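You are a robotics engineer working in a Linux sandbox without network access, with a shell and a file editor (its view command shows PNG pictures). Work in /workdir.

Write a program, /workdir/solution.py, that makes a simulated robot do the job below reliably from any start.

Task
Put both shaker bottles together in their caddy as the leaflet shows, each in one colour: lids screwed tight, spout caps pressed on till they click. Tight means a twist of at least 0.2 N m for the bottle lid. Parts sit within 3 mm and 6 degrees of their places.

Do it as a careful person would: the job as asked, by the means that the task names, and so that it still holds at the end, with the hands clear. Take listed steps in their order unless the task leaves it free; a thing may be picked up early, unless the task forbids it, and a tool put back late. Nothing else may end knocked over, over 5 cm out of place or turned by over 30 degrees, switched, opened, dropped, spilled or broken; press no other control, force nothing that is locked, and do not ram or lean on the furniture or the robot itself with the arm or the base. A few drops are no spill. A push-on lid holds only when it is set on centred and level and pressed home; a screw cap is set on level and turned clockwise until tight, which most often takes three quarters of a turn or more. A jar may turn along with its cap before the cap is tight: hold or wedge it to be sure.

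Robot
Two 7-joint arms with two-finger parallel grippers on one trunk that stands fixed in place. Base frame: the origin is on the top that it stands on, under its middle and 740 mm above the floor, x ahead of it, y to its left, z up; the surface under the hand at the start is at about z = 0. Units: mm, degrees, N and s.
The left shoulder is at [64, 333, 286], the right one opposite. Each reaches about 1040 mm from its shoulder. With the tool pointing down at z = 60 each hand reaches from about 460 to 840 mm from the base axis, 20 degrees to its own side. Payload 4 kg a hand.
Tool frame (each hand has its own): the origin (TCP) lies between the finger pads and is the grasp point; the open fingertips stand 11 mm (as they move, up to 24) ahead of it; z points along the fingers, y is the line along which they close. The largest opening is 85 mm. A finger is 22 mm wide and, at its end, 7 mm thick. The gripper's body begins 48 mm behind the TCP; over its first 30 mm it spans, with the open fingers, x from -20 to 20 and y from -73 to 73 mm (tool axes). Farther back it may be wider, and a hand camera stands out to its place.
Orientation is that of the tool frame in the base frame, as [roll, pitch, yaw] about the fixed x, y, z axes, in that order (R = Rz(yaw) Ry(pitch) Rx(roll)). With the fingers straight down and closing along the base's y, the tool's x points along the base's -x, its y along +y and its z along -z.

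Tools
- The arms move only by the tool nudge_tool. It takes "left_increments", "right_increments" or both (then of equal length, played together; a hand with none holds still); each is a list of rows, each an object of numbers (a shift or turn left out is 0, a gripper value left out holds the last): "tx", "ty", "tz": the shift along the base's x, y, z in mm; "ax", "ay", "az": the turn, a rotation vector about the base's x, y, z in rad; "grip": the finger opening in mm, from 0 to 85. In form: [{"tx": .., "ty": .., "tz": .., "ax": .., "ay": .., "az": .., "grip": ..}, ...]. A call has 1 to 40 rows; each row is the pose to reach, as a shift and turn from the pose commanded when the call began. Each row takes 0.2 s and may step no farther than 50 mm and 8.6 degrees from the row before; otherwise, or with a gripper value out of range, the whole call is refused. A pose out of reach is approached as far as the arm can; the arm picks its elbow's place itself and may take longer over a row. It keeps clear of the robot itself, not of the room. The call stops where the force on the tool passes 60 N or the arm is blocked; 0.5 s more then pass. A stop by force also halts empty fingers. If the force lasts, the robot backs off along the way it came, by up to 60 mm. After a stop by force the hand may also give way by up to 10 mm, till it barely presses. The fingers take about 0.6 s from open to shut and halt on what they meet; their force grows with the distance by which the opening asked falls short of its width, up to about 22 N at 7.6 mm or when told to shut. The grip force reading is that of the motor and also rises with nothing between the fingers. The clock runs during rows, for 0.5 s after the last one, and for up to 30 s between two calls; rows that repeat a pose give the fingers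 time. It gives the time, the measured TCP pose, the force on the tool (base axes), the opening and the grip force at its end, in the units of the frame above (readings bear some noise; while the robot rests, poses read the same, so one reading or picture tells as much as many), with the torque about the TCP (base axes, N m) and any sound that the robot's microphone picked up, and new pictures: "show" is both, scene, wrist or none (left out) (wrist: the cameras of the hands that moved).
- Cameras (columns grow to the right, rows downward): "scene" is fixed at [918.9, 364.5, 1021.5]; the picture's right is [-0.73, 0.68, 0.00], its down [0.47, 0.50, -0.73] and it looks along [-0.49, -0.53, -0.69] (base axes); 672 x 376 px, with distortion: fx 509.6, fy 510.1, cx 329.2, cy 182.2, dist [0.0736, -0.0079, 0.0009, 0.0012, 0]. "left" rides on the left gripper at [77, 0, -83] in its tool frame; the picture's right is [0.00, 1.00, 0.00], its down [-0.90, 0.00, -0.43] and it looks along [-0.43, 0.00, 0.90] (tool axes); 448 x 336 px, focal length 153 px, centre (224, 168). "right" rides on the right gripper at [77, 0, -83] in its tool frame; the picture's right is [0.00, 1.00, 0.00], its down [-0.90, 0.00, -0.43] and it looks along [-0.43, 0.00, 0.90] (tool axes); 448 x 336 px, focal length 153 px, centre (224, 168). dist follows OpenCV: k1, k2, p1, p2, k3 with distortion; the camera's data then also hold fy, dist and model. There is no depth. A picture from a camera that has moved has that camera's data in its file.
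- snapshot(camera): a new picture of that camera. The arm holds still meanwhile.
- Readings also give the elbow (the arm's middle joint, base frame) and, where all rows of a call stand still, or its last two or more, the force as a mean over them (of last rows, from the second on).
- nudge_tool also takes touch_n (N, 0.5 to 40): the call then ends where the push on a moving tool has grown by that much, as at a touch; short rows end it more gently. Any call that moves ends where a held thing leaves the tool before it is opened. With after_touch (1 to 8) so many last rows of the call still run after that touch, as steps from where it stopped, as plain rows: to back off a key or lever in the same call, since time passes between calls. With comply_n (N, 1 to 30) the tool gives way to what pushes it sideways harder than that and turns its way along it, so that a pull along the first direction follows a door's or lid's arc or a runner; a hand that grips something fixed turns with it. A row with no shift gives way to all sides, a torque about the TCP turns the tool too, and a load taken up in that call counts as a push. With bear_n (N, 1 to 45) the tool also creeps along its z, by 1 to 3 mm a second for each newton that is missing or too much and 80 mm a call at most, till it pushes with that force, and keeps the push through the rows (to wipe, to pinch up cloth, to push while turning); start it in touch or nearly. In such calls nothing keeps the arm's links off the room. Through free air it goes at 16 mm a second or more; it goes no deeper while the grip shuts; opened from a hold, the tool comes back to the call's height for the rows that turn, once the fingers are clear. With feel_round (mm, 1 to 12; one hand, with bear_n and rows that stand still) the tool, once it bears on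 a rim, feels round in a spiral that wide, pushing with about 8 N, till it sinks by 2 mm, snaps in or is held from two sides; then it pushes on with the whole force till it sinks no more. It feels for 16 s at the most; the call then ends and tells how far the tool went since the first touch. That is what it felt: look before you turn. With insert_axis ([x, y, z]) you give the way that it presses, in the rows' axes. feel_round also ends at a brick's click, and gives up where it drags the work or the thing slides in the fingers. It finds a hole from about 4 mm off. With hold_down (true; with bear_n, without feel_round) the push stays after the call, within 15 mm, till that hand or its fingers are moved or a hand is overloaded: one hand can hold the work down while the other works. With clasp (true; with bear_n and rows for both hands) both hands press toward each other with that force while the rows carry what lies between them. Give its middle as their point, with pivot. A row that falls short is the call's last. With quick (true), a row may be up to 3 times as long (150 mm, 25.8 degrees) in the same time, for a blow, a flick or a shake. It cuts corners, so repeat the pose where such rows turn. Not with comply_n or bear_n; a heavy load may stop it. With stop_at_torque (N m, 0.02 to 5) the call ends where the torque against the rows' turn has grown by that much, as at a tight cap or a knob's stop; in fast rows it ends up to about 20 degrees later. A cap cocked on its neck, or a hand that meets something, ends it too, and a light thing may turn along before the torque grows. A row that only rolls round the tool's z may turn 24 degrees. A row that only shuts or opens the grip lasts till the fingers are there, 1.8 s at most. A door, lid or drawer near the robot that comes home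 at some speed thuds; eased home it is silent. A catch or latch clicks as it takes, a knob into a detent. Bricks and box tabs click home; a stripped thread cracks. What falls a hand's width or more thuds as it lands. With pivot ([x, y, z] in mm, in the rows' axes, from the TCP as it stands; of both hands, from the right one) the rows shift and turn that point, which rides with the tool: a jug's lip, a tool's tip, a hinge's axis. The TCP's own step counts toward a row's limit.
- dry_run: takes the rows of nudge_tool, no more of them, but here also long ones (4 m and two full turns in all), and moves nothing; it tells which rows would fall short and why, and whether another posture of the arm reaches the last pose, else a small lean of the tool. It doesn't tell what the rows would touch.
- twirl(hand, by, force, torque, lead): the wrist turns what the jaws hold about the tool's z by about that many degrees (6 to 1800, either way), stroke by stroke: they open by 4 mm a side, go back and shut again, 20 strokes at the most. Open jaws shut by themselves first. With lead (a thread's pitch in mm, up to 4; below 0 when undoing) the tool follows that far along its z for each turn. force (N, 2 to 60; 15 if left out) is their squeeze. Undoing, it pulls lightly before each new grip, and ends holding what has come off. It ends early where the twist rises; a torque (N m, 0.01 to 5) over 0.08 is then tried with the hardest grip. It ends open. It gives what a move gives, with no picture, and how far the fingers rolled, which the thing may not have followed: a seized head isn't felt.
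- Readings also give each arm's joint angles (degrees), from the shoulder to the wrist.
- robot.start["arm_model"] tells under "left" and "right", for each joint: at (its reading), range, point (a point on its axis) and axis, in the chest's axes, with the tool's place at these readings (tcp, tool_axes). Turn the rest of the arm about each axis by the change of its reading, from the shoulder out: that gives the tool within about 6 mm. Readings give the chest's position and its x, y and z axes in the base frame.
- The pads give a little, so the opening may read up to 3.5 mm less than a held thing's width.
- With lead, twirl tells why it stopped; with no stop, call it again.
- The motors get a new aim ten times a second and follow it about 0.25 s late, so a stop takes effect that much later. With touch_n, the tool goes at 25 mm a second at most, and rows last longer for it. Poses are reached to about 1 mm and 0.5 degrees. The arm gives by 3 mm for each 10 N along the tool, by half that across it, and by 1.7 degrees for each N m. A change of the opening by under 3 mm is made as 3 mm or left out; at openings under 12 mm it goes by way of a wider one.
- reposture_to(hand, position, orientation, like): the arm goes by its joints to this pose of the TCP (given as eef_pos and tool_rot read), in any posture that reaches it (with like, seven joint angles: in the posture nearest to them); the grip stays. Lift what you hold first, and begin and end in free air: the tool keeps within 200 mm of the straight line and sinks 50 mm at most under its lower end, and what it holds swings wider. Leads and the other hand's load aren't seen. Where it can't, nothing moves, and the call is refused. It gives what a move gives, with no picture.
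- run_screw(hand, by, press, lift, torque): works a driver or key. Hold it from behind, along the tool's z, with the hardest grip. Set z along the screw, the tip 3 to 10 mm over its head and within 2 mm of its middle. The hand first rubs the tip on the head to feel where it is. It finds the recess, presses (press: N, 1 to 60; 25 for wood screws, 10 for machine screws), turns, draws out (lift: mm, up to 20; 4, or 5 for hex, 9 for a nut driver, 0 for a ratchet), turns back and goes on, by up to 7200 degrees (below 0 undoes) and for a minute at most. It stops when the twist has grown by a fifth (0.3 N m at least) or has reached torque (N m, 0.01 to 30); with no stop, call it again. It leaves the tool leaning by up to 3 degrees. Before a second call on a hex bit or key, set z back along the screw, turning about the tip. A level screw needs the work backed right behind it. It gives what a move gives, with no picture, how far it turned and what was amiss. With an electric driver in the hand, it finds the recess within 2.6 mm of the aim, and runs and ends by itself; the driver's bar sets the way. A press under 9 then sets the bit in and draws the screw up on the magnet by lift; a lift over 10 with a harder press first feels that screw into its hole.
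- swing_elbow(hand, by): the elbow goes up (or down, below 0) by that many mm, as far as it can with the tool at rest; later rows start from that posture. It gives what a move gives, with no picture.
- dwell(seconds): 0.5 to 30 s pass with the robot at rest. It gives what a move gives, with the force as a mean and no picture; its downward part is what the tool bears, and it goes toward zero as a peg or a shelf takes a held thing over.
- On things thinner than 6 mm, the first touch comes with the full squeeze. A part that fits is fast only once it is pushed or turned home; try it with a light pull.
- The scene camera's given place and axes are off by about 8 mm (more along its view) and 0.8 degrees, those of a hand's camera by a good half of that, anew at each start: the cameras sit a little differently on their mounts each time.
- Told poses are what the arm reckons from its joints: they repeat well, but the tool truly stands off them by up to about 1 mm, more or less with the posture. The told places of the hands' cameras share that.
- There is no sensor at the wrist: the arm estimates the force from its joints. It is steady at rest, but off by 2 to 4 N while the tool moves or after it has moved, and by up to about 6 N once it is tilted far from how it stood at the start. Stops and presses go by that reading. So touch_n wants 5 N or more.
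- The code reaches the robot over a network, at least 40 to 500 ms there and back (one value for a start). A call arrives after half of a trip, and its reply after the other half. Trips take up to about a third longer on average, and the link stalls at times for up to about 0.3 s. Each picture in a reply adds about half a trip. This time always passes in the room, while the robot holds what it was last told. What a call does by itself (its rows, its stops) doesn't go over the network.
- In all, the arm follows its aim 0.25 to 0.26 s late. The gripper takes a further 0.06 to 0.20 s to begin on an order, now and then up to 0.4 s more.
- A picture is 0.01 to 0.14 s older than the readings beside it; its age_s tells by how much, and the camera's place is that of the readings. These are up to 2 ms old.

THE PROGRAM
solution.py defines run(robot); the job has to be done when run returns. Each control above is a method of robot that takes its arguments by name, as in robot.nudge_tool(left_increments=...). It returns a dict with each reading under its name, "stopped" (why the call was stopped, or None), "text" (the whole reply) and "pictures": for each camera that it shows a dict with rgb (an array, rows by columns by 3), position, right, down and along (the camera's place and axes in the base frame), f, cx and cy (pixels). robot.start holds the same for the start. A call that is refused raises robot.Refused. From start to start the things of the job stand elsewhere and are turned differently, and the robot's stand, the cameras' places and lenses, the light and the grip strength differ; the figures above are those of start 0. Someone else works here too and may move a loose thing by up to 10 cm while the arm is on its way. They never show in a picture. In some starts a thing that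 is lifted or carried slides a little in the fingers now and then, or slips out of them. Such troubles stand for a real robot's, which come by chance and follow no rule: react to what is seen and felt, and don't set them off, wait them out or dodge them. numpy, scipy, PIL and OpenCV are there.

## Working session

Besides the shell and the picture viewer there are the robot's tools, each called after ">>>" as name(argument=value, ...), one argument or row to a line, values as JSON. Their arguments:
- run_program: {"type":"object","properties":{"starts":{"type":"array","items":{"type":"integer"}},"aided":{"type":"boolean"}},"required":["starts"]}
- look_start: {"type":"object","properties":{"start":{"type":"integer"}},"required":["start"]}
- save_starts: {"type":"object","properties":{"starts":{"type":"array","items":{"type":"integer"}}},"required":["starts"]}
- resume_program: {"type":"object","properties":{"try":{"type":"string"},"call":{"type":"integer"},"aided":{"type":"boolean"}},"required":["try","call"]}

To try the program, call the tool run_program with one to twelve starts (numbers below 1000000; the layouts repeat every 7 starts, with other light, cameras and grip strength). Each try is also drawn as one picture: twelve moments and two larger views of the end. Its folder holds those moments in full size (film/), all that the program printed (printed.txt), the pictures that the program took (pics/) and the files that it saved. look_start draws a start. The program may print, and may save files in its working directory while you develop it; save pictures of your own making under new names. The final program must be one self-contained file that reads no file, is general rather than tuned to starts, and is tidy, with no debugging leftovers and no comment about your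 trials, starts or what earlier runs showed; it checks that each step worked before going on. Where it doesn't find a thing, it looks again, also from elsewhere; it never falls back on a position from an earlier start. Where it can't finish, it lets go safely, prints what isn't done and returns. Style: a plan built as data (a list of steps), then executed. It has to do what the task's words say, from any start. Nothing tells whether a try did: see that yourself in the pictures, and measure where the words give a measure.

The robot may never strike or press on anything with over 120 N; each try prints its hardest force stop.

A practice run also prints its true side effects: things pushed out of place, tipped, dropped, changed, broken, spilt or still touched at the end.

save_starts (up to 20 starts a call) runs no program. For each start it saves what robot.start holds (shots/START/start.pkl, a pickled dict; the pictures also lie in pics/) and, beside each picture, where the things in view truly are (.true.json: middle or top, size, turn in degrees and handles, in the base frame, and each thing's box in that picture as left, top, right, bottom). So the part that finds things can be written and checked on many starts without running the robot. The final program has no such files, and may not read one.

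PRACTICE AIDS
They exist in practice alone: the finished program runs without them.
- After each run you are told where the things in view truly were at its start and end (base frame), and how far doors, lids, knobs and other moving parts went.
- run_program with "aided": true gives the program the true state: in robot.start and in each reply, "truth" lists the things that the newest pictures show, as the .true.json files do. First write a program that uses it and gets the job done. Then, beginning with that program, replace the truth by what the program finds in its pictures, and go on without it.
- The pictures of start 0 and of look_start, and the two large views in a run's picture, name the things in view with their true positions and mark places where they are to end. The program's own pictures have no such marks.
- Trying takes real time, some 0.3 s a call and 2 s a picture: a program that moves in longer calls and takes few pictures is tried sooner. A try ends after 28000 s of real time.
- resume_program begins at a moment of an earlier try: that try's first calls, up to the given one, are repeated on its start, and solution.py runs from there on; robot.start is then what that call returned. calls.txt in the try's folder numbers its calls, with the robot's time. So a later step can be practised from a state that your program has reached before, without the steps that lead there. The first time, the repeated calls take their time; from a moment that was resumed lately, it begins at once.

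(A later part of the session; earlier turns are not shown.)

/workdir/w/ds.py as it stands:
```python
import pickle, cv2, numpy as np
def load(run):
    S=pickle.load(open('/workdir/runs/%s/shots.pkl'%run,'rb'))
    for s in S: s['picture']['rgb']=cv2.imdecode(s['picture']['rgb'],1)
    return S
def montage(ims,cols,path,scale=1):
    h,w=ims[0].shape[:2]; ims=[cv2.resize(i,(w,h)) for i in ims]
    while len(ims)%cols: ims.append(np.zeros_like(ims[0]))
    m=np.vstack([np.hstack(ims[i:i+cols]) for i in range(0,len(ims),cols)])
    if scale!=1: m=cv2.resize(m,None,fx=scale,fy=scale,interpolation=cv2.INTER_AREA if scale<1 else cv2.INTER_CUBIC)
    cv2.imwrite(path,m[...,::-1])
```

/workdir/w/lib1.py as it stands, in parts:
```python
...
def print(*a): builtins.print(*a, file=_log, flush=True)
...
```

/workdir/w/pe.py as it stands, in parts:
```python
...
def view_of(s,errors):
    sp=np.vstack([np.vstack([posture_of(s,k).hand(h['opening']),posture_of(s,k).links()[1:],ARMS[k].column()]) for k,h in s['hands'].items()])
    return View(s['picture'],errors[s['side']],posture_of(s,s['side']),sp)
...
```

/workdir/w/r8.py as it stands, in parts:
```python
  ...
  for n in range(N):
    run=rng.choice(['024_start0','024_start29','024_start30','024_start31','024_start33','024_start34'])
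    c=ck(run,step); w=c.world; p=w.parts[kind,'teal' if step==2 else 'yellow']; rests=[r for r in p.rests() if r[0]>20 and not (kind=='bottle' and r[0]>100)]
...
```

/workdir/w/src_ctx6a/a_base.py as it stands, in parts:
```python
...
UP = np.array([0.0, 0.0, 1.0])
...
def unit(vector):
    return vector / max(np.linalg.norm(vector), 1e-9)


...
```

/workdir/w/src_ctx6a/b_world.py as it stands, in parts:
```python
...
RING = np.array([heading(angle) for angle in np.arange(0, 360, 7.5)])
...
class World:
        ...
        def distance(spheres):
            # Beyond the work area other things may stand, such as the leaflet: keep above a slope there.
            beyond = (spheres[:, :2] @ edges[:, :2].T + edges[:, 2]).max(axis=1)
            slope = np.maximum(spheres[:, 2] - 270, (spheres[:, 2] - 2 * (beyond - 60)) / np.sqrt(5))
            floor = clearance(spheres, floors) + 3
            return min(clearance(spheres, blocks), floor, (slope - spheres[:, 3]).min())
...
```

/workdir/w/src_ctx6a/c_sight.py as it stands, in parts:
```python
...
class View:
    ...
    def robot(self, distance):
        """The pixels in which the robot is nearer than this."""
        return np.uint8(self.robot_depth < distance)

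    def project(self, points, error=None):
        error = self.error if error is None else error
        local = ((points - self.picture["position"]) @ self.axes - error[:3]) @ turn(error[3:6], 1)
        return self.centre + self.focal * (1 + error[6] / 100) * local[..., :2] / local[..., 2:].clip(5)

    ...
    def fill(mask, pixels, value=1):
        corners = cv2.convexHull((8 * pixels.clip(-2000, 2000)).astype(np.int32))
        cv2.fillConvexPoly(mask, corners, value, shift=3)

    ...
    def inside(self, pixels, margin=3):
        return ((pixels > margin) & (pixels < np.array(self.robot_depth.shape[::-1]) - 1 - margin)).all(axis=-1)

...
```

>>> run_program(
  starts=[35,36,37,38],
)

```text
start 35: the program ran to its end; ended at 915 s after 570 calls; force stops 0; side effects: none; picture: runs/026_start35/film.png
truly, at the start (base frame, mm): bottle caddy middle [205.0, -308.0, 17.0], turned 98.0 degrees; shaker bottle middle [180.0, -595.0, 62.0], turned 90.0 degrees; mixing ball middle [290.0, -595.0, 18.0], turned 90.0 degrees; strainer grid middle [240.0, -57.0, 17.0], turned 87.0 degrees; shaker bottle middle [180.0, -685.0, 52.0], turned 90.0 degrees; mixing ball middle [290.0, -685.0, 18.0], turned 90.0 degrees; strainer grid middle [244.0, 33.0, 17.0], turned 87.0 degrees; bottle lid middle [159.0, 37.0, 22.0], turned 87.0 degrees; spout cap middle [319.0, 30.0, 12.0], turned 87.0 degrees; bottle lid middle [155.0, -53.0, 22.0], turned 87.0 degrees; spout cap middle [315.0, -60.0, 12.0], turned 87.0 degrees; bottle tray middle [230.0, -640.0, 8.0], turned 90.0 degrees; napkin middle [49.0, -957.0, 18.0], its own corners [[84.0, -911.0, 1.0], [134.0, -979.0, 15.0], [20.0, -1058.0, 1.0], [-68.0, -847.0, 1.0]], 32% lying open; bottle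 lid tray middle [232.0, -12.0, 8.0], turned 87.0 degrees; shaker leaflet middle [-107.0, -367.0, 133.0], turned 89.0 degrees
truly, at the end (base frame, mm): bottle caddy middle [205.0, -307.0, 17.0], turned 98.0 degrees; shaker bottle middle [213.0, -357.0, 68.0], turned 148.0 degrees; mixing ball middle [192.0, -253.0, 29.0], turned -149.0 degrees; shaker bottle middle [198.0, -258.0, 58.0], turned -168.0 degrees; bottle lid middle [213.0, -357.0, 132.0], turned 178.0 degrees; spout cap middle [213.0, -357.0, 148.0], turned 28.0 degrees; bottle lid middle [198.0, -258.0, 112.0], turned -36.0 degrees; spout cap middle [198.0, -258.0, 129.0], turned 74.0 degrees; bottle tray middle [230.0, -640.0, 8.0], turned 90.0 degrees; napkin middle [49.0, -957.0, 18.0], its own corners [[84.0, -911.0, 1.0], [134.0, -979.0, 15.0], [20.0, -1058.0, 1.0], [-68.0, -847.0, 1.0]], 32% lying open
Both shakers stand assembled in the caddy.

start 36: the program ran to its end; ended at 999 s after 611 calls; force stops 0; side effects: none; picture: runs/026_start36/film.png
truly, at the start (base frame, mm): bottle caddy middle [206.0, -323.0, 17.0], turned 103.0 degrees; shaker bottle middle [180.0, -595.0, 62.0], turned 90.0 degrees; mixing ball middle [290.0, -595.0, 18.0], turned 90.0 degrees; strainer grid middle [219.0, -52.0, 17.0], turned 91.0 degrees; shaker bottle middle [180.0, -685.0, 52.0], turned 90.0 degrees; mixing ball middle [290.0, -685.0, 18.0], turned 90.0 degrees; strainer grid middle [217.0, 38.0, 17.0], turned 91.0 degrees; bottle lid middle [132.0, 37.0, 22.0], turned 91.0 degrees; spout cap middle [292.0, 40.0, 12.0], turned 91.0 degrees; bottle lid middle [134.0, -53.0, 22.0], turned 91.0 degrees; spout cap middle [294.0, -50.0, 12.0], turned 91.0 degrees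; bottle tray middle [230.0, -640.0, 8.0], turned 90.0 degrees; napkin middle [49.0, -957.0, 18.0], its own corners [[85.0, -911.0, 1.0], [134.0, -979.0, 15.0], [20.0, -1058.0, 1.0], [-67.0, -847.0, 1.0]], 32% lying open
truly, at the end (base frame, mm): bottle caddy middle [208.0, -323.0, 17.0], turned 104.0 degrees; shaker bottle middle [222.0, -371.0, 68.0], turned 132.0 degrees; shaker bottle middle [196.0, -275.0, 58.0], turned 163.0 degrees; bottle lid middle [222.0, -371.0, 132.0], turned 179.0 degrees; spout cap middle [222.0, -371.0, 148.0], turned 16.0 degrees; bottle lid middle [196.0, -275.0, 112.0], turned -105.0 degrees; spout cap middle [196.0, -275.0, 128.0], turned 76.0 degrees; bottle tray middle [230.0, -640.0, 8.0], turned 90.0 degrees; napkin middle [49.0, -957.0, 18.0], its own corners [[85.0, -911.0, 1.0], [134.0, -979.0, 15.0], [20.0, -1058.0, 1.0], [-67.0, -847.0, 1.0]], 32% lying open
Both shakers stand assembled in the caddy.

start 37: the program ran to its end; ended at 1045 s after 647 calls; force stops 0; side effects: none; picture: runs/026_start37/film.png
truly, at the start (base frame, mm): bottle caddy middle [205.0, -378.0, 17.0], turned -94.0 degrees; shaker bottle middle [229.0, -118.0, 62.0], turned -90.0 degrees; mixing ball middle [119.0, -118.0, 18.0], turned -90.0 degrees; strainer grid middle [161.0, -660.0, 17.0], turned -96.0 degrees; shaker bottle middle [229.0, -28.0, 52.0], turned -90.0 degrees; strainer grid middle [151.0, -750.0, 17.0], turned -96.0 degrees; bottle lid middle [235.0, -759.0, 22.0], turned -96.0 degrees; spout cap middle [76.0, -741.0, 12.0], turned -96.0 degrees; bottle lid middle [245.0, -670.0, 22.0], turned -96.0 degrees; spout cap middle [86.0, -652.0, 12.0], turned -96.0 degrees; shaker leaflet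 middle [479.0, -355.0, 133.0], turned -85.0 degrees; bottle lid tray middle [166.0, -706.0, 8.0], turned -96.0 degrees; bottle tray middle [179.0, -73.0, 8.0], turned -90.0 degrees; napkin middle [351.0, 257.0, 18.0], its own corners [[315.0, 211.0, 1.0], [266.0, 279.0, 15.0], [380.0, 358.0, 1.0], [467.0, 147.0, 1.0]], 32% lying open
truly, at the end (base frame, mm): bottle caddy middle [204.0, -378.0, 17.0], turned -94.0 degrees; shaker bottle middle [207.0, -328.0, 68.0], turned -109.0 degrees; mixing ball middle [209.0, -426.0, 29.0], turned 165.0 degrees; shaker bottle middle [201.0, -429.0, 58.0], turned 168.0 degrees; bottle lid middle [207.0, -328.0, 132.0], turned 157.0 degrees; spout cap middle [207.0, -328.0, 148.0], turned -7.0 degrees; bottle lid middle [201.0, -429.0, 112.0], turned 96.0 degrees; spout cap middle [201.0, -429.0, 128.0], turned -54.0 degrees; napkin middle [351.0, 257.0, 18.0], its own corners [[315.0, 211.0, 1.0], [266.0, 279.0, 15.0], [380.0, 358.0, 1.0], [467.0, 147.0, 1.0]], 32% lying open; bottle lid tray middle [165.0, -706.0, 8.0], turned -96.0 degrees
Both shakers stand assembled in the caddy.

start 38: the program ran to its end; ended at 1179 s after 609 calls; force stops 0; side effects: none; picture: runs/026_start38/film.png
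truly, at the start (base frame, mm): bottle caddy middle [222.0, -382.0, 17.0], turned 127.0 degrees; shaker bottle middle [180.0, -595.0, 62.0], turned 90.0 degrees; mixing ball middle [290.0, -595.0, 18.0], turned 90.0 degrees; strainer grid middle [237.0, -48.0, 17.0], turned 103.0 degrees; shaker bottle middle [180.0, -685.0, 52.0], turned 90.0 degrees; mixing ball middle [290.0, -685.0, 18.0], turned 90.0 degrees; strainer grid middle [218.0, 39.0, 17.0], turned 103.0 degrees; bottle lid middle [135.0, 21.0, 22.0], turned 103.0 degrees; spout cap middle [291.0, 56.0, 12.0], turned 103.0 degrees; bottle lid middle [155.0, -67.0, 22.0], turned 103.0 degrees; spout cap middle [311.0, -32.0, 12.0], turned 103.0 degrees; bottle tray middle [230.0, -640.0, 8.0], turned 90.0 degrees; napkin middle [49.0, -957.0, 18.0], its own corners [[84.0, -911.0, 1.0], [134.0, -979.0, 15.0], [20.0, -1058.0, 1.0], [-68.0, -847.0, 1.0]], 32% lying open; bottle lid tray middle [218.0, -7.0, 8.0], turned 103.0 degrees
truly, at the end (base frame, mm): bottle caddy middle [222.0, -382.0, 17.0], turned 127.0 degrees; shaker bottle middle [253.0, -421.0, 68.0], turned 130.0 degrees; mixing ball middle [196.0, -338.0, 29.0], turned 99.0 degrees; strainer grid middle [253.0, -420.0, 125.0], turned 10.0 degrees; shaker bottle middle [191.0, -341.0, 58.0], turned 119.0 degrees; bottle lid middle [253.0, -421.0, 132.0], turned 174.0 degrees; spout cap middle [253.0, -421.0, 148.0], turned 14.0 degrees; bottle lid middle [191.0, -341.0, 112.0], turned 178.0 degrees; spout cap middle [191.0, -341.0, 128.0], turned 42.0 degrees; bottle tray middle [230.0, -640.0, 8.0], turned 90.0 degrees; napkin middle [49.0, -957.0, 18.0], its own corners [[84.0, -911.0, 1.0], [134.0, -979.0, 15.0], [20.0, -1058.0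, 1.0], [-68.0, -847.0, 1.0]], 32% lying open
Both shakers stand assembled in the caddy.
```

View /workdir/runs/026_start35/film.png

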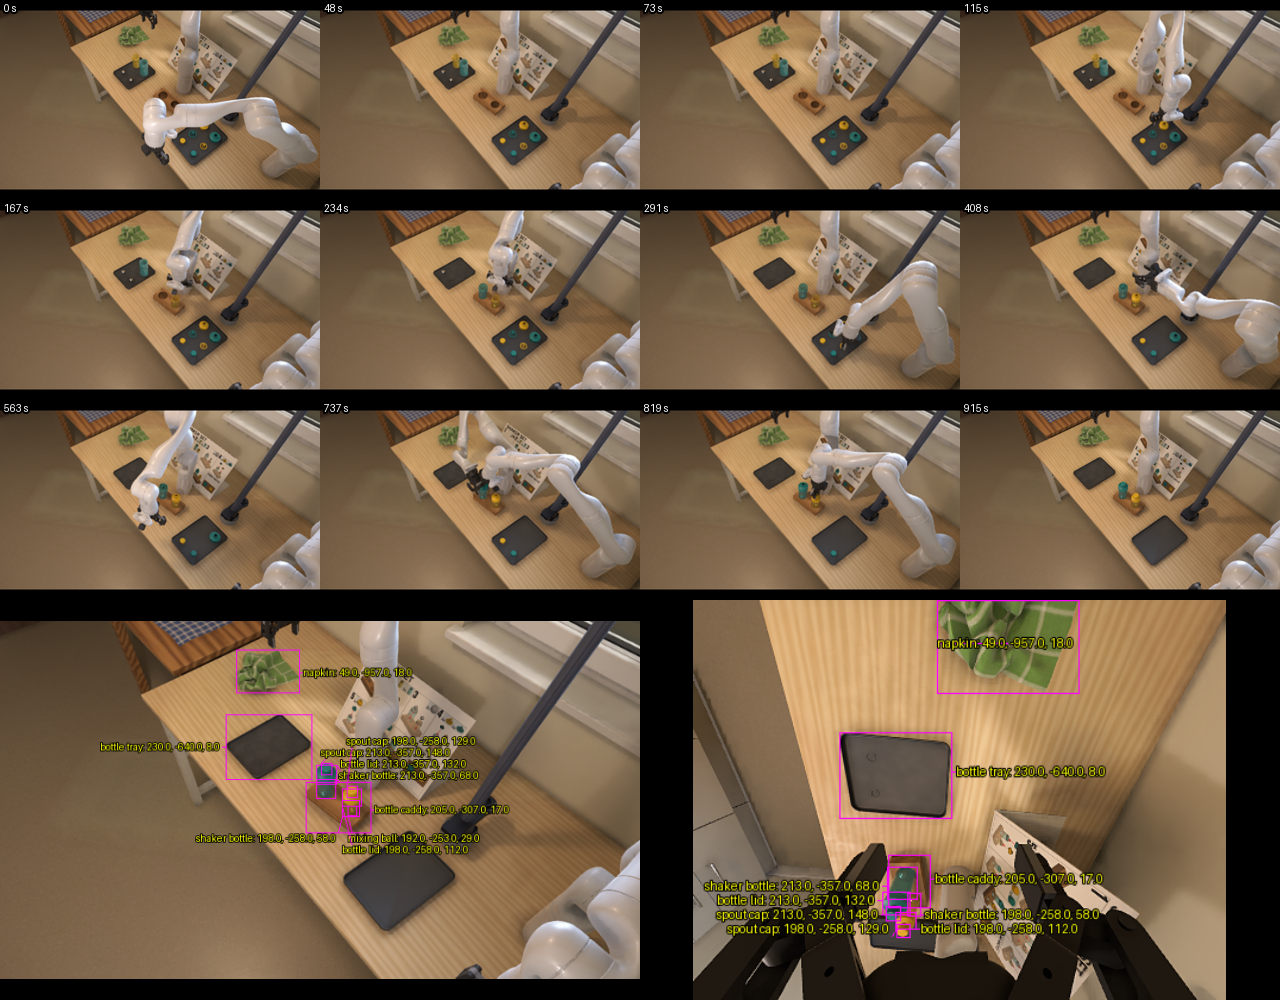

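```bash
cd /workdir; cp solution.py w/final_026.py; ls runs/026_start35 runs/026_start35/film; cat w/pe.py; cat w/ck.py
```

```text
runs/026_start35:
calls.txt
film
film.png
pics
printed.txt
solution.py

runs/026_start35/film:
00_0s.png
01_48s.png
02_73s.png
03_115s.png
04_167s.png
05_234s.png
06_291s.png
07_408s.png
08_563s.png
09_737s.png
10_819s.png
11_915s.png
import sys, time
from ds import *
src=''.join(open('/workdir/src/%s.py'%n).read() for n in ('a_base','b_world','c_sight','c_eyes'))
exec(compile(src,'sol','exec'))
from scipy.optimize import least_squares
np.set_printoptions(precision=2, suppress=True, linewidth=190)
START=pickle.load(open('/workdir/shots/0/start.pkl','rb')); ARMS={k:Arm(START,k) for k in SIDES}
KIND={'shaker bottle': 'bottle', 'mixing ball': 'ball', 'strainer grid': 'grid', 'bottle lid': 'lid', 'spout cap': 'cap'}
def note(*a):
    if '-v' in sys.argv: print(*a)
def posture_of(s,k): h=s['hands'][k]; return replace(ARMS[k].forward(h['joints']),place=h['place'],axes=h['axes'])
def view_of(s,errors):
    sp=np.vstack([np.vstack([posture_of(s,k).hand(h['opening']),posture_of(s,k).links()[1:],ARMS[k].column()]) for k,h in s['hands'].items()])
    return View(s['picture'],errors[s['side']],posture_of(s,s['side']),sp)
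def truth_things(s,view):
    out=[]
    for t in s['truth'] or []:
        if 'size' not in t: continue
        n=t['name']; c=np.array(t['centre'],float)
        if n=='bottle caddy': th=Caddy('caddy'); th.foot=c*[1,1,0]; th.frame=turn(UP,t['yaw'])
        elif 'tray' in n: th=Tray('lid tray' if 'lid' in n else 'bottle tray',np.array(t['size'][:2])/2); th.foot=c*[1,1,0]; th.frame=turn(UP,t['yaw'])
        elif n in KIND:
            k=KIND[n]; col='teal' if t['size'][0] in (58,46,60) else 'yellow'
            if k=='cap':
                px=view.project(c[None]); col='teal' if sample(view.tones['teal'],px)[0]>sample(view.tones['yellow'],px)[0] else 'yellow'
            th=Part(k,col); th.foot=np.r_[c[:2], c[2]-th.height/2 if t['tilt']>1 else t['foot_top_z'][0]]; th.tilt=t['tilt'] if k!='ball' else 0
        else: continue
        out.append(th)
    for th in out:
        if th.kind=='bottle' and abs(th.foot[2]-10)<1.5:
            th.fitted=True
            for g in out:
                if g.kind=='grid' and np.linalg.norm(g.foot-th.top+14*UP)<5: g.fitted=True; th.hollows=[g.hollows[0]+(th.height-14)*UP]
        if th.kind=='ball': th.name+=str(id(th))
    return out
def cover_for(view,thing,things,robot=True):
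    d=lambda t: np.linalg.norm(t.middle-view.eye)
    others=[t for t in things if t is not thing and isinstance(t,Part) and t.kind!='ball' and (d(t)<d(thing) or t.colour==thing.colour and thing.kind!='ball' or not isinstance(thing,Part))]
    return view.silhouette(others)|view.robot(400*robot)
def draw(view,edges_list,box=(0,0,448,336),z=3):
    x0,y0,x1,y1=box; im=cv2.resize(view.picture['rgb'][y0:y1,x0:x1],None,fx=z,fy=z,interpolation=cv2.INTER_CUBIC)
    for e in edges_list:
        if e is None: continue
        for p in view.project(e.thing.placed(view.outline(e.thing,view.robot(0))[0])): cv2.circle(im,tuple(((p-[x0,y0]+.5)*z-.5).round().astype(int).tolist()),0,(255,0,255),-1)
        for p in e.pixels: cv2.circle(im,tuple(((p-[x0,y0]+.5)*z-.5).round().astype(int).tolist()),1,(255,0,0),-1)
    return im

class FakeCell:
    def __init__(s): s.world=World(ARMS)
def compare(world,T,what=None):
    out=[]
    for th in what or [world.caddy,*world.trays,*world.parts.values()]:
        if th.foot is None: out.append('%s MISSING'%th.name); continue
        c=[t for t in T if t.kind==th.kind and (t.name==th.name or th.kind=='ball')]
        if not c: continue
        t=min(c,key=lambda t:np.linalg.norm(t.foot-th.foot)); d=th.foot-t.foot
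        out.append('%s%s %.1f,%.1f'%(th.kind[:3],(th.colour or ' ')[0],*d[:2])+(' y%.1f'%(wrap(th.yaw-t.yaw) if th.kind=='caddy' else wrap(2*(th.yaw-t.yaw))/2) if not th.colour else ''))
    return ' | '.join(out)
def eyes_at(s):
    """Eyes with the world as the program knew it at this shot"""
    c=FakeCell(); c.hands=[]; e=Eyes(c); e.errors={k:v.copy() for k,v in s['errors'].items()}; w=e.world
    for t in [w.caddy,*w.trays,*w.parts.values()]:
        if t.name in s['world']:
            f,fr,t.fitted,t.disturbed=s['world'][t.name]; t.foot,t.frame=f.copy(),fr.copy()
    return e
"""load a checkpoint offline: cell=ck(run, step)"""
import sys, pickle, io, time
import numpy as np
src=''.join(open('/workdir/src/%s.py'%n).read() for n in ('a_base','b_world','c_sight','c_eyes','d_motion','e_skills'))
exec(compile(src,'sol','exec'))
np.set_printoptions(precision=1, suppress=True, linewidth=190)
def note(*a):
    if '-v' in sys.argv: print(*a)
G=globals()
def set_pose(cell,side,posture,opening=85):
    cell.state[side+'_eef_pos']=posture.place.tolist(); cell.state[side+'_tool_rot']=Rotation.from_matrix(posture.axes).as_euler('xyz',degrees=True).tolist()
    cell.state[side+'_joint angles']=posture.joints.tolist(); cell.state[side+'_gripper_width']=opening
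def ck(run,step):
    class U(pickle.Unpickler):
        def persistent_load(self,n): return None if n=='robot' else {} if n=='state' else G[n]
    cell,_,_=U(open('/workdir/runs/%s/step%02d.bin'%(run,step),'rb')).load()
    for h in cell.hands: set_pose(cell,h.side,cell.rest(h))
    return cell
```

```bash
cd /workdir; for r in 32 31 30; do echo "=== $r"; grep "SEARCH\|TROUBLE\|SPOIL\|STEP\|lower" runs/025_start$r/log.txt | cut -c1-170 | awk 'NR<=75' ; done
```

```text
=== 32
   0.0 #0 STEP 0 survey
 127.6 #55 STEP 1 install yellow bottle
 127.6 #55 SPOIL yellow bottle
 179.6 #74 SPOILT
 194.5 #81 SEARCH True yellow bottle err [ 0.6  0.5 -1.2] tilt 90/89.4 [ 172.  -666.8   28.3] [0.97, 0.24, 0.01] True
 251.1 #106 SEARCH True yellow bottle err [-0.3 -0.4 -0.4] tilt 0/179.5 [ 225.1 -656.3   99.6] [-0.01, -0.0, -1.0] True
 310.4 #130 SEARCH True yellow bottle err [ 0.5  0.7 -1. ] tilt 90/90.3 [ 191.9 -669.3   29.2] [0.87, 0.5, -0.0] True
 367.6 #155 SEARCH True yellow bottle err [-0.5 -0.7 -0.3] tilt 0/179.1 [ 225.2 -655.9   99.7] [-0.01, 0.0, -1.0] True
 427.0 #179 SEARCH True yellow bottle err [ 0.4  0.6 -1. ] tilt 90/89.6 [ 191.5 -671.9   28.7] [0.87, 0.49, 0.01] True
 468.5 #196 TROUBLE the yellow bottle does not stand up
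 479.2 #200 STEP 1 install yellow bottle
 491.2 #206 SEARCH True yellow bottle err [-0.7 -0.1 -0.4] tilt 0/179.4 [ 225.5 -656.6   99.6] [-0.0, 0.01, -1.0] True
 553.9 #233 SEARCH True yellow bottle err [ 1.   0.3 -1.1] tilt 90/89.5 [ 195.1 -675.    28.5] [0.87, 0.49, 0.01] True
 611.2 #259 SEARCH True yellow bottle err [ 1.4  0.6 -0.4] tilt 0/179.6 [ 226.1 -655.6   99.6] [0.01, 0.0, -1.0] True
 676.2 #285 SEARCH True yellow bottle err [ 0.5 -0.3 -1.2] tilt 90/89.9 [ 254.3 -632.2   28.7] [-0.7, -0.71, 0.0] True
 740.0 #310 SEARCH True yellow bottle err [ 1.6  0.6 -0.4] tilt 0/178.8 [ 226.7 -656.7   99.6] [0.02, 0.01, -1.0] True
 784.7 #328 TROUBLE the yellow bottle does not stand up
 797.5 #332 STEP 2 install teal bottle
 827.5 #350 lower teal bottle [0. 0. 0.] short -0.3
 836.1 #356 STEP 1 install yellow bottle
 851.1 #363 SEARCH True yellow bottle err [ 0.9  0.1 -1.1] tilt 90/90.0 [ 248.9 -625.4   29. ] [-0.5, -0.87, -0.0] True
 905.9 #387 SEARCH True yellow bottle err [ 0.4 -0.3 -0.4] tilt 0/179.8 [ 186.3 -631.4   99.6] [0.0, 0.0, -1.0] True
 966.2 #413 SEARCH True yellow bottle err [ 0.5 -1.3 -0.8] tilt 90/89.6 [ 149.5 -629.3   28.9] [1.0, 0.02, 0.01] True
1022.2 #439 SEARCH True yellow bottle err [-0.1  0.2 -0.4] tilt 0/179.7 [ 184.9 -631.6   99.6] [0.0, -0.0, -1.0] True
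1083.2 #465 SEARCH True yellow bottle err [ 0.1  0.  -1. ] tilt 90/89.5 [ 150.9 -644.9   28.6] [0.96, 0.27, 0.01] True
1120.9 #482 TROUBLE the yellow bottle does not stand up
1129.8 #484 STEP 1 install yellow bottle
1141.9 #490 SEARCH True yellow bottle err [-0.5 -0.2 -0.5] tilt 0/179.7 [ 185.3 -630.4   99.5] [0.0, 0.0, -1.0] True
1200.7 #514 SEARCH True yellow bottle err [ 0.3  0.6 -1.2] tilt 90/89.8 [ 149.9 -642.6   28.6] [0.97, 0.25, 0.0] True
1256.7 #539 SEARCH True yellow bottle err [-0.  -0.4 -0.4] tilt 0/179.9 [ 185.  -630.5   99.6] [-0.0, 0.0, -1.0] True
1327.4 #569 SEARCH True yellow bottle err [-0.2  0.3 -1.4] tilt 90/89.6 [ 215.6 -610.1   28.2] [-0.87, -0.49, 0.01] True
1384.9 #595 SEARCH True yellow bottle err [ 0.1 -0.4 -0.5] tilt 0/179.8 [ 185.  -631.5   99.5] [0.0, 0.0, -1.0] True
1428.3 #612 TROUBLE the yellow bottle does not stand up
1441.6 #617 STEP 1 install yellow bottle
1453.6 #623 SEARCH True yellow bottle err [ 0.4 -0.8 -0.8] tilt 90/89.5 [ 148.4 -621.2   28.8] [1.0, 0.01, 0.01] True
1508.3 #648 SEARCH True yellow bottle err [-0.8 -0.  -0.4] tilt 0/179.8 [ 186.4 -632.1   99.6] [-0.0, 0.0, -1.0] True
1567.5 #672 SEARCH True yellow bottle err [ 0.7 -0.  -1.1] tilt 90/89.8 [ 151.2 -643.1   28.7] [0.97, 0.25, 0.0] True
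1622.0 #697 SEARCH True yellow bottle err [ 0.2 -0.3 -0.4] tilt 0/179.4 [ 184.8 -631.6   99.5] [0.01, 0.01, -1.0] True
1686.9 #722 SEARCH True yellow bottle err [-0.   0.2 -1.4] tilt 90/89.5 [ 205.9 -601.2   28.1] [-0.5, -0.87, 0.01] True
1727.6 #739 TROUBLE the yellow bottle does not stand up
1735.6 #741 STEP 1 install yellow bottle
1747.7 #747 SEARCH True yellow bottle err [ 1.1  0.  -0.5] tilt 0/179.4 [ 186.6 -630.8   99.5] [-0.01, -0.0, -1.0] True
1808.3 #773 SEARCH True yellow bottle err [-0.9 -1.1 -0.7] tilt 90/90.2 [ 241.1 -651.9   29.5] [-0.96, 0.29, -0.0] True
1863.3 #796 SEARCH True yellow bottle err [ 0.2  0.3 -0.2] tilt 180/178.7 [ 185.3 -629.2   99.8] [0.02, -0.01, -1.0] True
1920.7 #820 SEARCH True yellow bottle err [ 0.2 -0.2 -1.1] tilt 90/90.2 [ 243.1 -637.3   29.1] [-1.0, 0.04, -0.0] True
1974.0 #842 SEARCH True yellow bottle err [-0.  -0.3 -0.4] tilt 0/179.7 [ 184.7 -631.2   99.6] [0.0, -0.0, -1.0] True
2020.6 #861 TROUBLE the yellow bottle does not stand up
2033.5 #866 STEP 1 install yellow bottle
2045.5 #872 SEARCH True yellow bottle err [-0.6  0.4 -1.5] tilt 90/89.9 [ 218.2 -611.9   28.5] [-0.87, -0.49, 0.0] True
2100.8 #896 SEARCH True yellow bottle err [ 0.9  0.6 -0.4] tilt 0/179.8 [ 184.8 -630.5   99.6] [0.0, 0.0, -1.0] True
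2159.1 #920 SEARCH True yellow bottle err [-0.2  0.5 -1.1] tilt 90/90.0 [ 148.3 -636.4   28.9] [0.97, 0.25, 0.0] True
2214.5 #942 SEARCH True yellow bottle err [-0.2 -0.4 -0.4] tilt 0/179.6 [ 185.2 -631.3   99.6] [-0.01, -0.0, -1.0] True
2277.0 #966 SEARCH True yellow bottle err [-0.1  0.3 -1.5] tilt 90/89.6 [ 222.4 -620.7   28.1] [-0.87, -0.5, 0.01] True
2315.6 #982 TROUBLE the yellow bottle does not stand up
2326.0 #985 STEP 1 install yellow bottle
2338.1 #991 SEARCH True yellow bottle err [-0.2 -0.5 -0.4] tilt 0/179.7 [ 185.  -631.7   99.6] [-0.0, 0.0, -1.0] True
2397.4 #1016 SEARCH True yellow bottle err [ 0.8  0.3 -1.3] tilt 90/90.1 [ 154.5 -649.2   28.7] [0.86, 0.51, -0.0] True
2453.6 #1042 SEARCH True yellow bottle err [ 1.  -0.9  0. ] tilt 0/0.0 [ 186.  -631.9    4. ] [0.0, 0.0, 1.0] False
2488.3 #1059 lower yellow bottle [0. 0. 0.] short -0.8
2496.9 #1065 STEP 5 install yellow grid
2496.9 #1065 SPOIL yellow grid
2547.8 #1089 SPOILT
2562.1 #1096 SEARCH True yellow grid err [ 0.5 -0.1  0.7] tilt 127/125.6 [213.9  14.4  22.9] [0.45, 0.68, -0.58] True
2637.8 #1125 SEARCH True yellow grid err [ 0.7  0.1 -0.5] tilt 0/0.0 [ 149.7 -683.9    4. ] [0.0, 0.0, 1.0] False
2671.9 #1145 lower yellow grid [0. 0. 0.] short 12.0
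2679.8 #1151 lower yellow grid [1.  0.8 0. ] short 12.5
2685.1 #1155 lower yellow grid [-0.2  1.3  0. ] short 11.8
2693.5 #1161 lower yellow grid [-1.2  0.5  0. ] short 2.9
2702.0 #1167 STEP 6 install teal grid
2735.6 #1187 lower teal grid [0. 0. 0.] short -0.1
2744.1 #1193 STEP 7 install yellow lid
2744.1 #1193 SPOIL yellow lid
2784.7 #1210 SPOILT
2800.1 #1218 SEARCH True yellow lid err [ 0.4  0.6 -0.8] tilt 90/88.7 [ 167.6 -632.3   29.8] [0.96, 0.28, 0.02] True
2856.2 #1241 SEARCH True yellow lid err [-0.1  0.3 -0.5] tilt 0/0.0 [ 185.9 -630.7    4. ] [0.0, 0.0, 1.0] False
=== 31
   0.0 #0 STEP 0 survey
 120.4 #54 STEP 1 install yellow bottle
 120.4 #54 SPOIL yellow bottle
 170.6 #73 SPOILT
 184.4 #80 SEARCH True yellow bottle err [ 1.3 -3.6 -1.6] tilt 90/90.3 [ 180.  -681.5   28.7] [0.96, 0.27, -0.0] True
 237.3 #105 SEARCH True yellow bottle err [ 1.3 -0.6  0. ] tilt 0/0.0 [ 232.3 -666.6    4. ] [0.0, 0.0, 1.0] False
 269.5 #124 lower yellow bottle [0. 0. 0.] short -0.8
 277.3 #130 STEP 2 install teal bottle
 277.3 #130 SPOIL teal bottle
 307.4 #144 TROUBLE the teal bottle has slipped out of the fingers
 320.9 #149 STEP 2 install teal bottle
 332.3 #155 SEARCH True teal bottle err [ 0.  -1.9  0.1] tilt 90/90.1 [ 231.  -650.9   33.2] [-1.0, -0.02, -0.0] True
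 384.7 #179 SEARCH True teal bottle err [ 1.2 -1.5  0. ] tilt 0/0.0 [ 188.2 -643.5    4. ] [0.0, 0.0, 1.0] False
 415.6 #198 lower teal bottle [0. 0. 0.] short 0.1
 422.6 #204 STEP 5 install yellow grid
 422.6 #204 SPOIL yellow grid
 464.8 #225 SPOILT
 478.8 #232 SEARCH True yellow grid err [-1.   0.4  0.7] tilt 127/125.3 [208.9  27.6  22.9] [0.81, 0.06, -0.58] True
 545.7 #266 SEARCH True yellow grid err [-0.1 -1.5 -0.5] tilt 0/0.0 [ 157.9 -591.5    4. ] [0.0, 0.0, 1.0] False
 576.3 #286 lower yellow grid [0. 0. 0.] short -0.4
 584.4 #292 STEP 6 install teal grid
 617.1 #313 lower teal grid [0. 0. 0.] short 0.9
 625.0 #319 STEP 7 install yellow lid
 625.0 #319 SPOIL yellow lid
 669.0 #340 SPOILT
 682.2 #347 SEARCH True yellow lid err [-0.1  0.5  0.2] tilt 90/89.0 [206.7 -39.1  29.9] [0.69, 0.72, 0.02] True
 745.0 #377 SEARCH True yellow lid err [ 0.5 -1.  -0.5] tilt 0/0.0 [ 191.5 -641.     4. ] [0.0, 0.0, 1.0] False
 775.0 #395 lower yellow lid [0. 0. 0.] short -0.9
 782.2 #401 STEP 8 install teal lid
 782.2 #401 SPOIL teal lid
 826.3 #422 SPOILT
 839.5 #429 SEARCH True teal lid err [-1.1  1.2  0.6] tilt 137/136.8 [228.7  -1.9  37.3] [-0.67, 0.12, -0.73] True
 911.2 #460 SEARCH True teal lid err [ 0.1  1.6 -0.5] tilt 0/0.0 [179.1 -25.4   4. ] [0.0, 0.0, 1.0] False
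 941.1 #477 lower teal lid [0. 0. 0.] short -0.4
 948.7 #483 STEP 9 install yellow cap
 948.7 #483 SPOIL yellow cap
 984.9 #501 SPOILT
1002.6 #508 SEARCH True yellow cap err [0.6 1.1 0.1] tilt 180/179.9 [198.6 -23.9  20.1] [0.0, -0.0, -1.0] True
1054.1 #532 SEARCH True yellow cap err [0.4 1.4 0.1] tilt 180/179.8 [156.4   5.4  20.1] [-0.0, 0.0, -1.0] True
1109.3 #556 SEARCH True yellow cap err [-0.3  1.6  0.1] tilt 180/179.9 [216.7  26.6  20.1] [0.0, -0.0, -1.0] True
1171.3 #585 SEARCH True yellow cap err [-0.2  1.3  0.1] tilt 180/179.7 [139.8  27.3  20.1] [0.0, -0.01, -1.0] True
1221.3 #609 SEARCH True yellow cap err [-0.9  0.6  0.1] tilt 180/179.7 [100.1 -17.4  20.1] [-0.0, -0.01, -1.0] True
1221.3 #609 TROUBLE no way to take the yellow cap
1229.2 #612 STEP 9 install yellow cap
1235.4 #616 SEARCH True yellow cap err [0.1 0.7 0. ] tilt 180/0.0 [101.1 -17.3   4. ] [0.0, 0.0, 1.0] False
1277.4 #640 lower yellow cap [0. 0. 0.] short 7.5
1282.2 #644 lower yellow cap [1.  0.8 0. ] short 7.7
1287.0 #648 lower yellow cap [-0.2  1.3  0. ] short 7.5
1291.8 #652 lower yellow cap [-1.2  0.5  0. ] short 7.6
1297.7 #657 lower yellow cap [-1.  -0.8  0. ] short 7.4
1304.5 #663 lower yellow cap [ 0.2 -1.3  0. ] short 7.3
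1311.5 #669 lower yellow cap [ 1.2 -0.5  0. ] short 7.6
1316.2 #673 lower yellow cap [0.5 2.5 0. ] short 7.5
1321.0 #677 lower yellow cap [-1.9  1.7  0. ] short 7.5
1325.9 #681 lower yellow cap [-2.5 -0.8  0. ] short 7.6
1332.9 #687 lower yellow cap [-0.5 -2.5  0. ] short 7.5
1340.0 #693 lower yellow cap [ 1.9 -1.7  0. ] short 7.5
1344.8 #697 lower yellow cap [2.5 0.8 0. ] short 7.4
1345.9 #698 TROUBLE the yellow cap does not go into its place
1373.4 #710 STEP 10 install teal cap
1410.3 #731 lower teal cap [0. 0. 0.] short 0.2
1418.2 #737 STEP 9 install yellow cap
1432.6 #744 SEARCH True yellow cap err [0.4 1.1 0.1] tilt 180/179.9 [174.4 -13.9  20.1] [0.0, 0.0, -1.0] True
1495.0 #773 SEARCH True yellow cap err [-1.   0.1  0.1] tilt 180/179.9 [101.  -25.8  20.1] [0.0, -0.0, -1.0] True
1558.7 #802 SEARCH True yellow cap err [0.2 1.8 0.2] tilt 180/179.7 [195.2  20.7  20.2] [0.0, 0.01, -1.0] True
1611.6 #826 SEARCH True yellow cap err [0.1 2.1 0.1] tilt 180/179.9 [201.1  22.   20.1] [0.0, 0.0, -1.0] True
1673.8 #855 SEARCH True  [136.9  25.3  20.1] [0.0, -0.0, -1.0] True
1710.1 #872 TROUBLE the yellow cap does not stand up
1720.6 #876 STEP 9 install yellow cap
1733.7 #883 SEARCH True  [100.2 -10.4   4. ] [0.0, 0.0, 1.0] False
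1766.6 #900 lower yellow cap [0. 0. 0.] short 8.1
1773.2 #905 lower yellow cap [1.  0.8 0. ] short 8.3
1779.7 #910 lower yellow cap [-0.2  1.3  0. ] short 8.0
1785.0 #914 lower yellow cap [-1.2  0.5  0. ] short 7.9
1791.3 #919 lower yellow cap [-1.  -0.8  0. ] short 8.3
=== 30
   0.0 #0 STEP 0 survey
 128.0 #57 STEP 1 install yellow bottle
 128.0 #57 SPOIL yellow bottle
 183.2 #79 SPOILT
 203.2 #87 SEARCH True yellow bottle err [ 1.3 -1.6 -1. ] tilt 90/90.1 [217.3 -26.5  29.1] [-0.88, -0.48, -0.0] True
 260.7 #114 SEARCH True yellow bottle err [ 0.7 -1.  -1.5] tilt 90/89.5 [184.5 -64.7  28.1] [0.86, 0.51, 0.01] True
 332.6 #145 SEARCH True yellow bottle err [-0.8  0.   0. ] tilt 0/0.0 [178.2 -46.    4. ] [0.0, 0.0, 1.0] False
 369.6 #166 lower yellow bottle [0. 0. 0.] short -1.1
 377.9 #172 STEP 2 install teal bottle
 377.9 #172 SPOIL teal bottle
 415.9 #191 SPOILT
 428.4 #198 SEARCH True teal bottle err [ 0.4  1.2 -0.6] tilt 90/89.8 [ 216.6 -111.    32.3] [0.31, 0.95, 0.0] True
 500.4 #230 SEARCH True teal bottle err [ 0.1  0.7 -0.7] tilt 0/179.4 [219.  -72.9 119.3] [0.0, 0.01, -1.0] True
 544.3 #247 TROUBLE no clear way for the right arm
 564.9 #255 STEP 2 install teal bottle
 577.4 #262 SEARCH True teal bottle err [ 0.5 -0.2 -0.2] tilt 90/90.0 [ 238.4 -111.5   32.8] [-0.5, 0.87, -0.0] True
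 637.2 #292 TROUBLE no clear way for the right arm
 641.2 #294 STEP 2 install teal bottle
 641.2 #294 TROUBLE no clear way for the right arm
 644.9 #296 STEP 2 install teal bottle
 644.9 #296 TROUBLE no clear way for the right arm
 650.1 #300 STEP 2 install teal bottle
 650.1 #300 TROUBLE no clear way for the right arm
 653.7 #304 STEP 2 install teal bottle
 653.7 #304 TROUBLE no clear way for the right arm
```

```bash
cd /workdir/w; cat ds.py | head -40; cat > u1.py <<'EOF'
from pe import *
def crop(s,c,r=60,z=3):
    v=view_of(s,s['errors']); p=v.project(np.array(c,float)[None])[0].astype(int)
    im=np.pad(s['picture']['rgb'],((100,100),(100,100),(0,0)))[p[1]+100-r:p[1]+100+r,p[0]+100-r:p[0]+100+r]
    return cv2.resize(im,(2*r*z,2*r*z),interpolation=cv2.INTER_CUBIC)
rows=[]
for run,calls,c in (('025_start33',(181,187),(240,-592,60)),('025_start32',(106,112),(225,-656,50)),('025_start32',(796,803),(185,-630,50))):
    S=load(run); ims=[crop(s,c,50) for s in S if calls[0]-4<=s['call']<=calls[1]][:4]
    rows.append(np.hstack(ims+[ims[0]*0]*(4-len(ims))))
cv2.imwrite('a.png',np.vstack(rows)[...,::-1])
EOF
python u1.py
```

```text
import pickle, cv2, numpy as np
def load(run):
    S=pickle.load(open('/workdir/runs/%s/shots.pkl'%run,'rb'))
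    for s in S: s['picture']['rgb']=cv2.imdecode(s['picture']['rgb'],1)
    return S
def montage(ims,cols,path,scale=1):
    h,w=ims[0].shape[:2]; ims=[cv2.resize(i,(w,h)) for i in ims]
    while len(ims)%cols: ims.append(np.zeros_like(ims[0]))
    m=np.vstack([np.hstack(ims[i:i+cols]) for i in range(0,len(ims),cols)])
    if scale!=1: m=cv2.resize(m,None,fx=scale,fy=scale,interpolation=cv2.INTER_AREA if scale<1 else cv2.INTER_CUBIC)
    cv2.imwrite(path,m[...,::-1])
```

View /workdir/w/a.png

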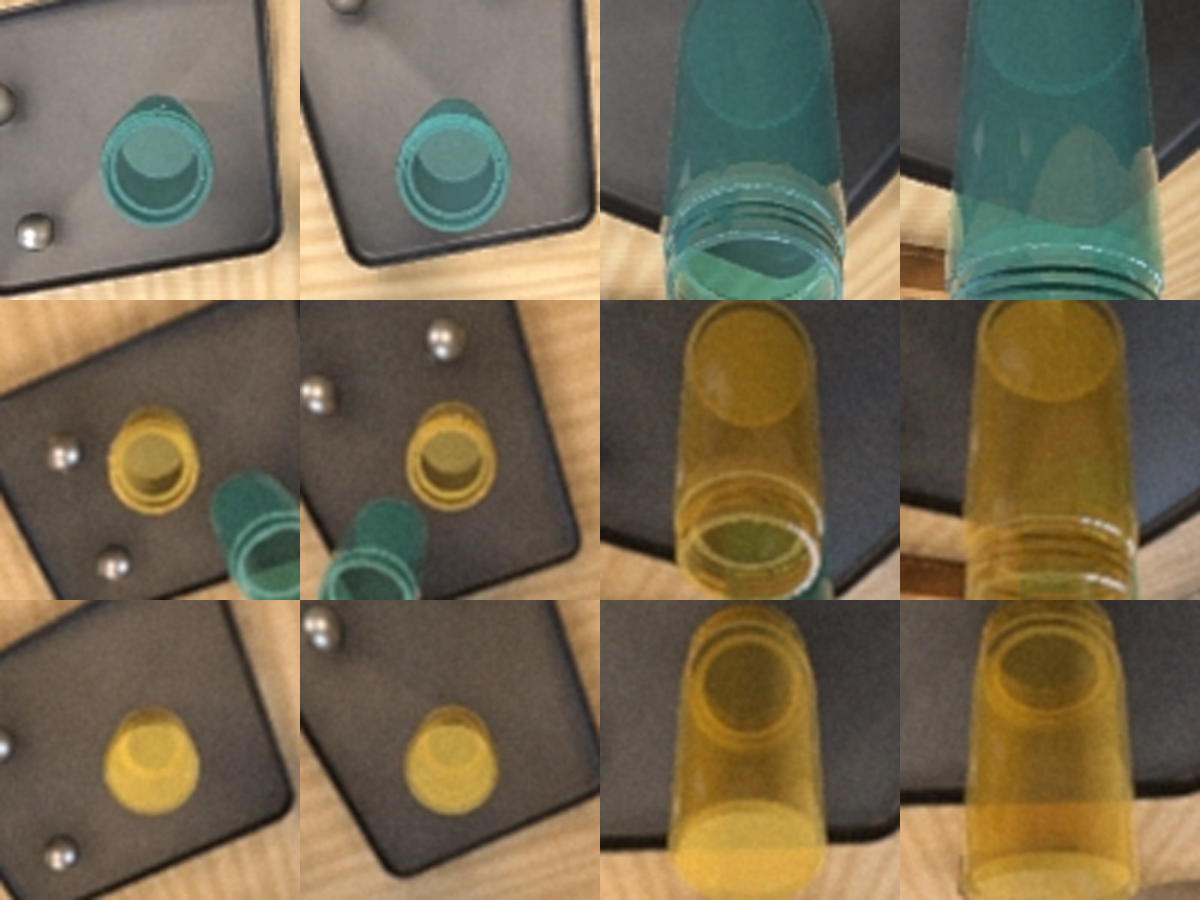

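```bash
cd /workdir/w; cat > u2.py <<'EOF'
from pe import *
import glob, collections
res=collections.defaultdict(list); ims=collections.defaultdict(list)
for run in ['025_start30','025_start31','025_start32','025_start33','024_start0','024_start7','024_start29','024_start34']:
    for s in load(run):
        if not s['truth']: continue
        v=None
        for t in s['truth']:
            if t['name'] not in ('shaker bottle','spout cap') or 'size' not in t or t['tilt'] not in (0,180): continue
            c=np.array(t['centre'],float); h=t['size'][2]; r=t['size'][0]/2
            if abs(c[2]-h/2-4)>1.5: continue
            if s['tag'][-1]!='view' and 0: continue
            v=v or view_of(s,s['errors'])
            if s['call']<60: continue
            top=c+h/2*UP; face=unit(v.eye-top)[2]
            px=v.project(top+(r-2)*RING)
            if not v.inside(px).all() or (v.robot(v.distance(top))[tuple(px.astype(int).T[::-1])]).any() or v.distance(top)>420: continue
            m=v.robot(0); v.fill(m,px); 
            if m.sum()<25: continue
            g=v.rgb[m>0,1]; ratio=np.divide(*np.percentile(g,[10,80]))
            key=(t['name'],t['tilt'],'steep' if face>0.8 else 'flat')
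            res[key].append((ratio,face,v.distance(top)))
            p=px.mean(0).astype(int); R=int(np.ptp(px,axis=0).max()*0.8)+3
            im=np.pad(s['picture']['rgb'],((200,200),(200,200),(0,0)))[p[1]+200-R:p[1]+200+R,p[0]+200-R:p[0]+200+R]
            im=cv2.resize(im,(100,100),interpolation=cv2.INTER_CUBIC); cv2.putText(im,'%.2f'%ratio,(2,12),0,.45,(255,255,255)); ims[key].append((ratio,im))
rows=[]
for k in sorted(res):
    a=np.array(res[k]); print(k,len(a),np.percentile(a[:,0],[0,5,25,50,75,95,100]))
    L=sorted(ims[k],key=lambda x:x[0]); rows.append(np.hstack([L[int(i)][1] for i in np.linspace(0,len(L)-1,12)]))
cv2.imwrite('a.png',np.vstack(rows)[...,::-1])
EOF
python u2.py
```

```text
('shaker bottle', 0, 'flat') 146 [0.48 0.49 0.63 0.68 0.72 0.79 0.84]
('shaker bottle', 0, 'steep') 109 [0.48 0.48 0.59 0.63 0.7  0.74 0.75]
('shaker bottle', 180, 'flat') 2 [0.88 0.88 0.89 0.89 0.9  0.9  0.9 ]
('shaker bottle', 180, 'steep') 2 [0.83 0.84 0.84 0.85 0.86 0.87 0.87]
('spout cap', 0, 'flat') 99 [0.54 0.73 0.83 0.86 0.9  0.93 0.94]
('spout cap', 0, 'steep') 103 [0.75 0.79 0.84 0.87 0.9  0.96 0.98]
('spout cap', 180, 'flat') 77 [0.31 0.35 0.42 0.48 0.52 0.56 0.61]
('spout cap', 180, 'steep') 90 [0.63 0.74 0.78 0.81 0.83 0.87 0.89]
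```

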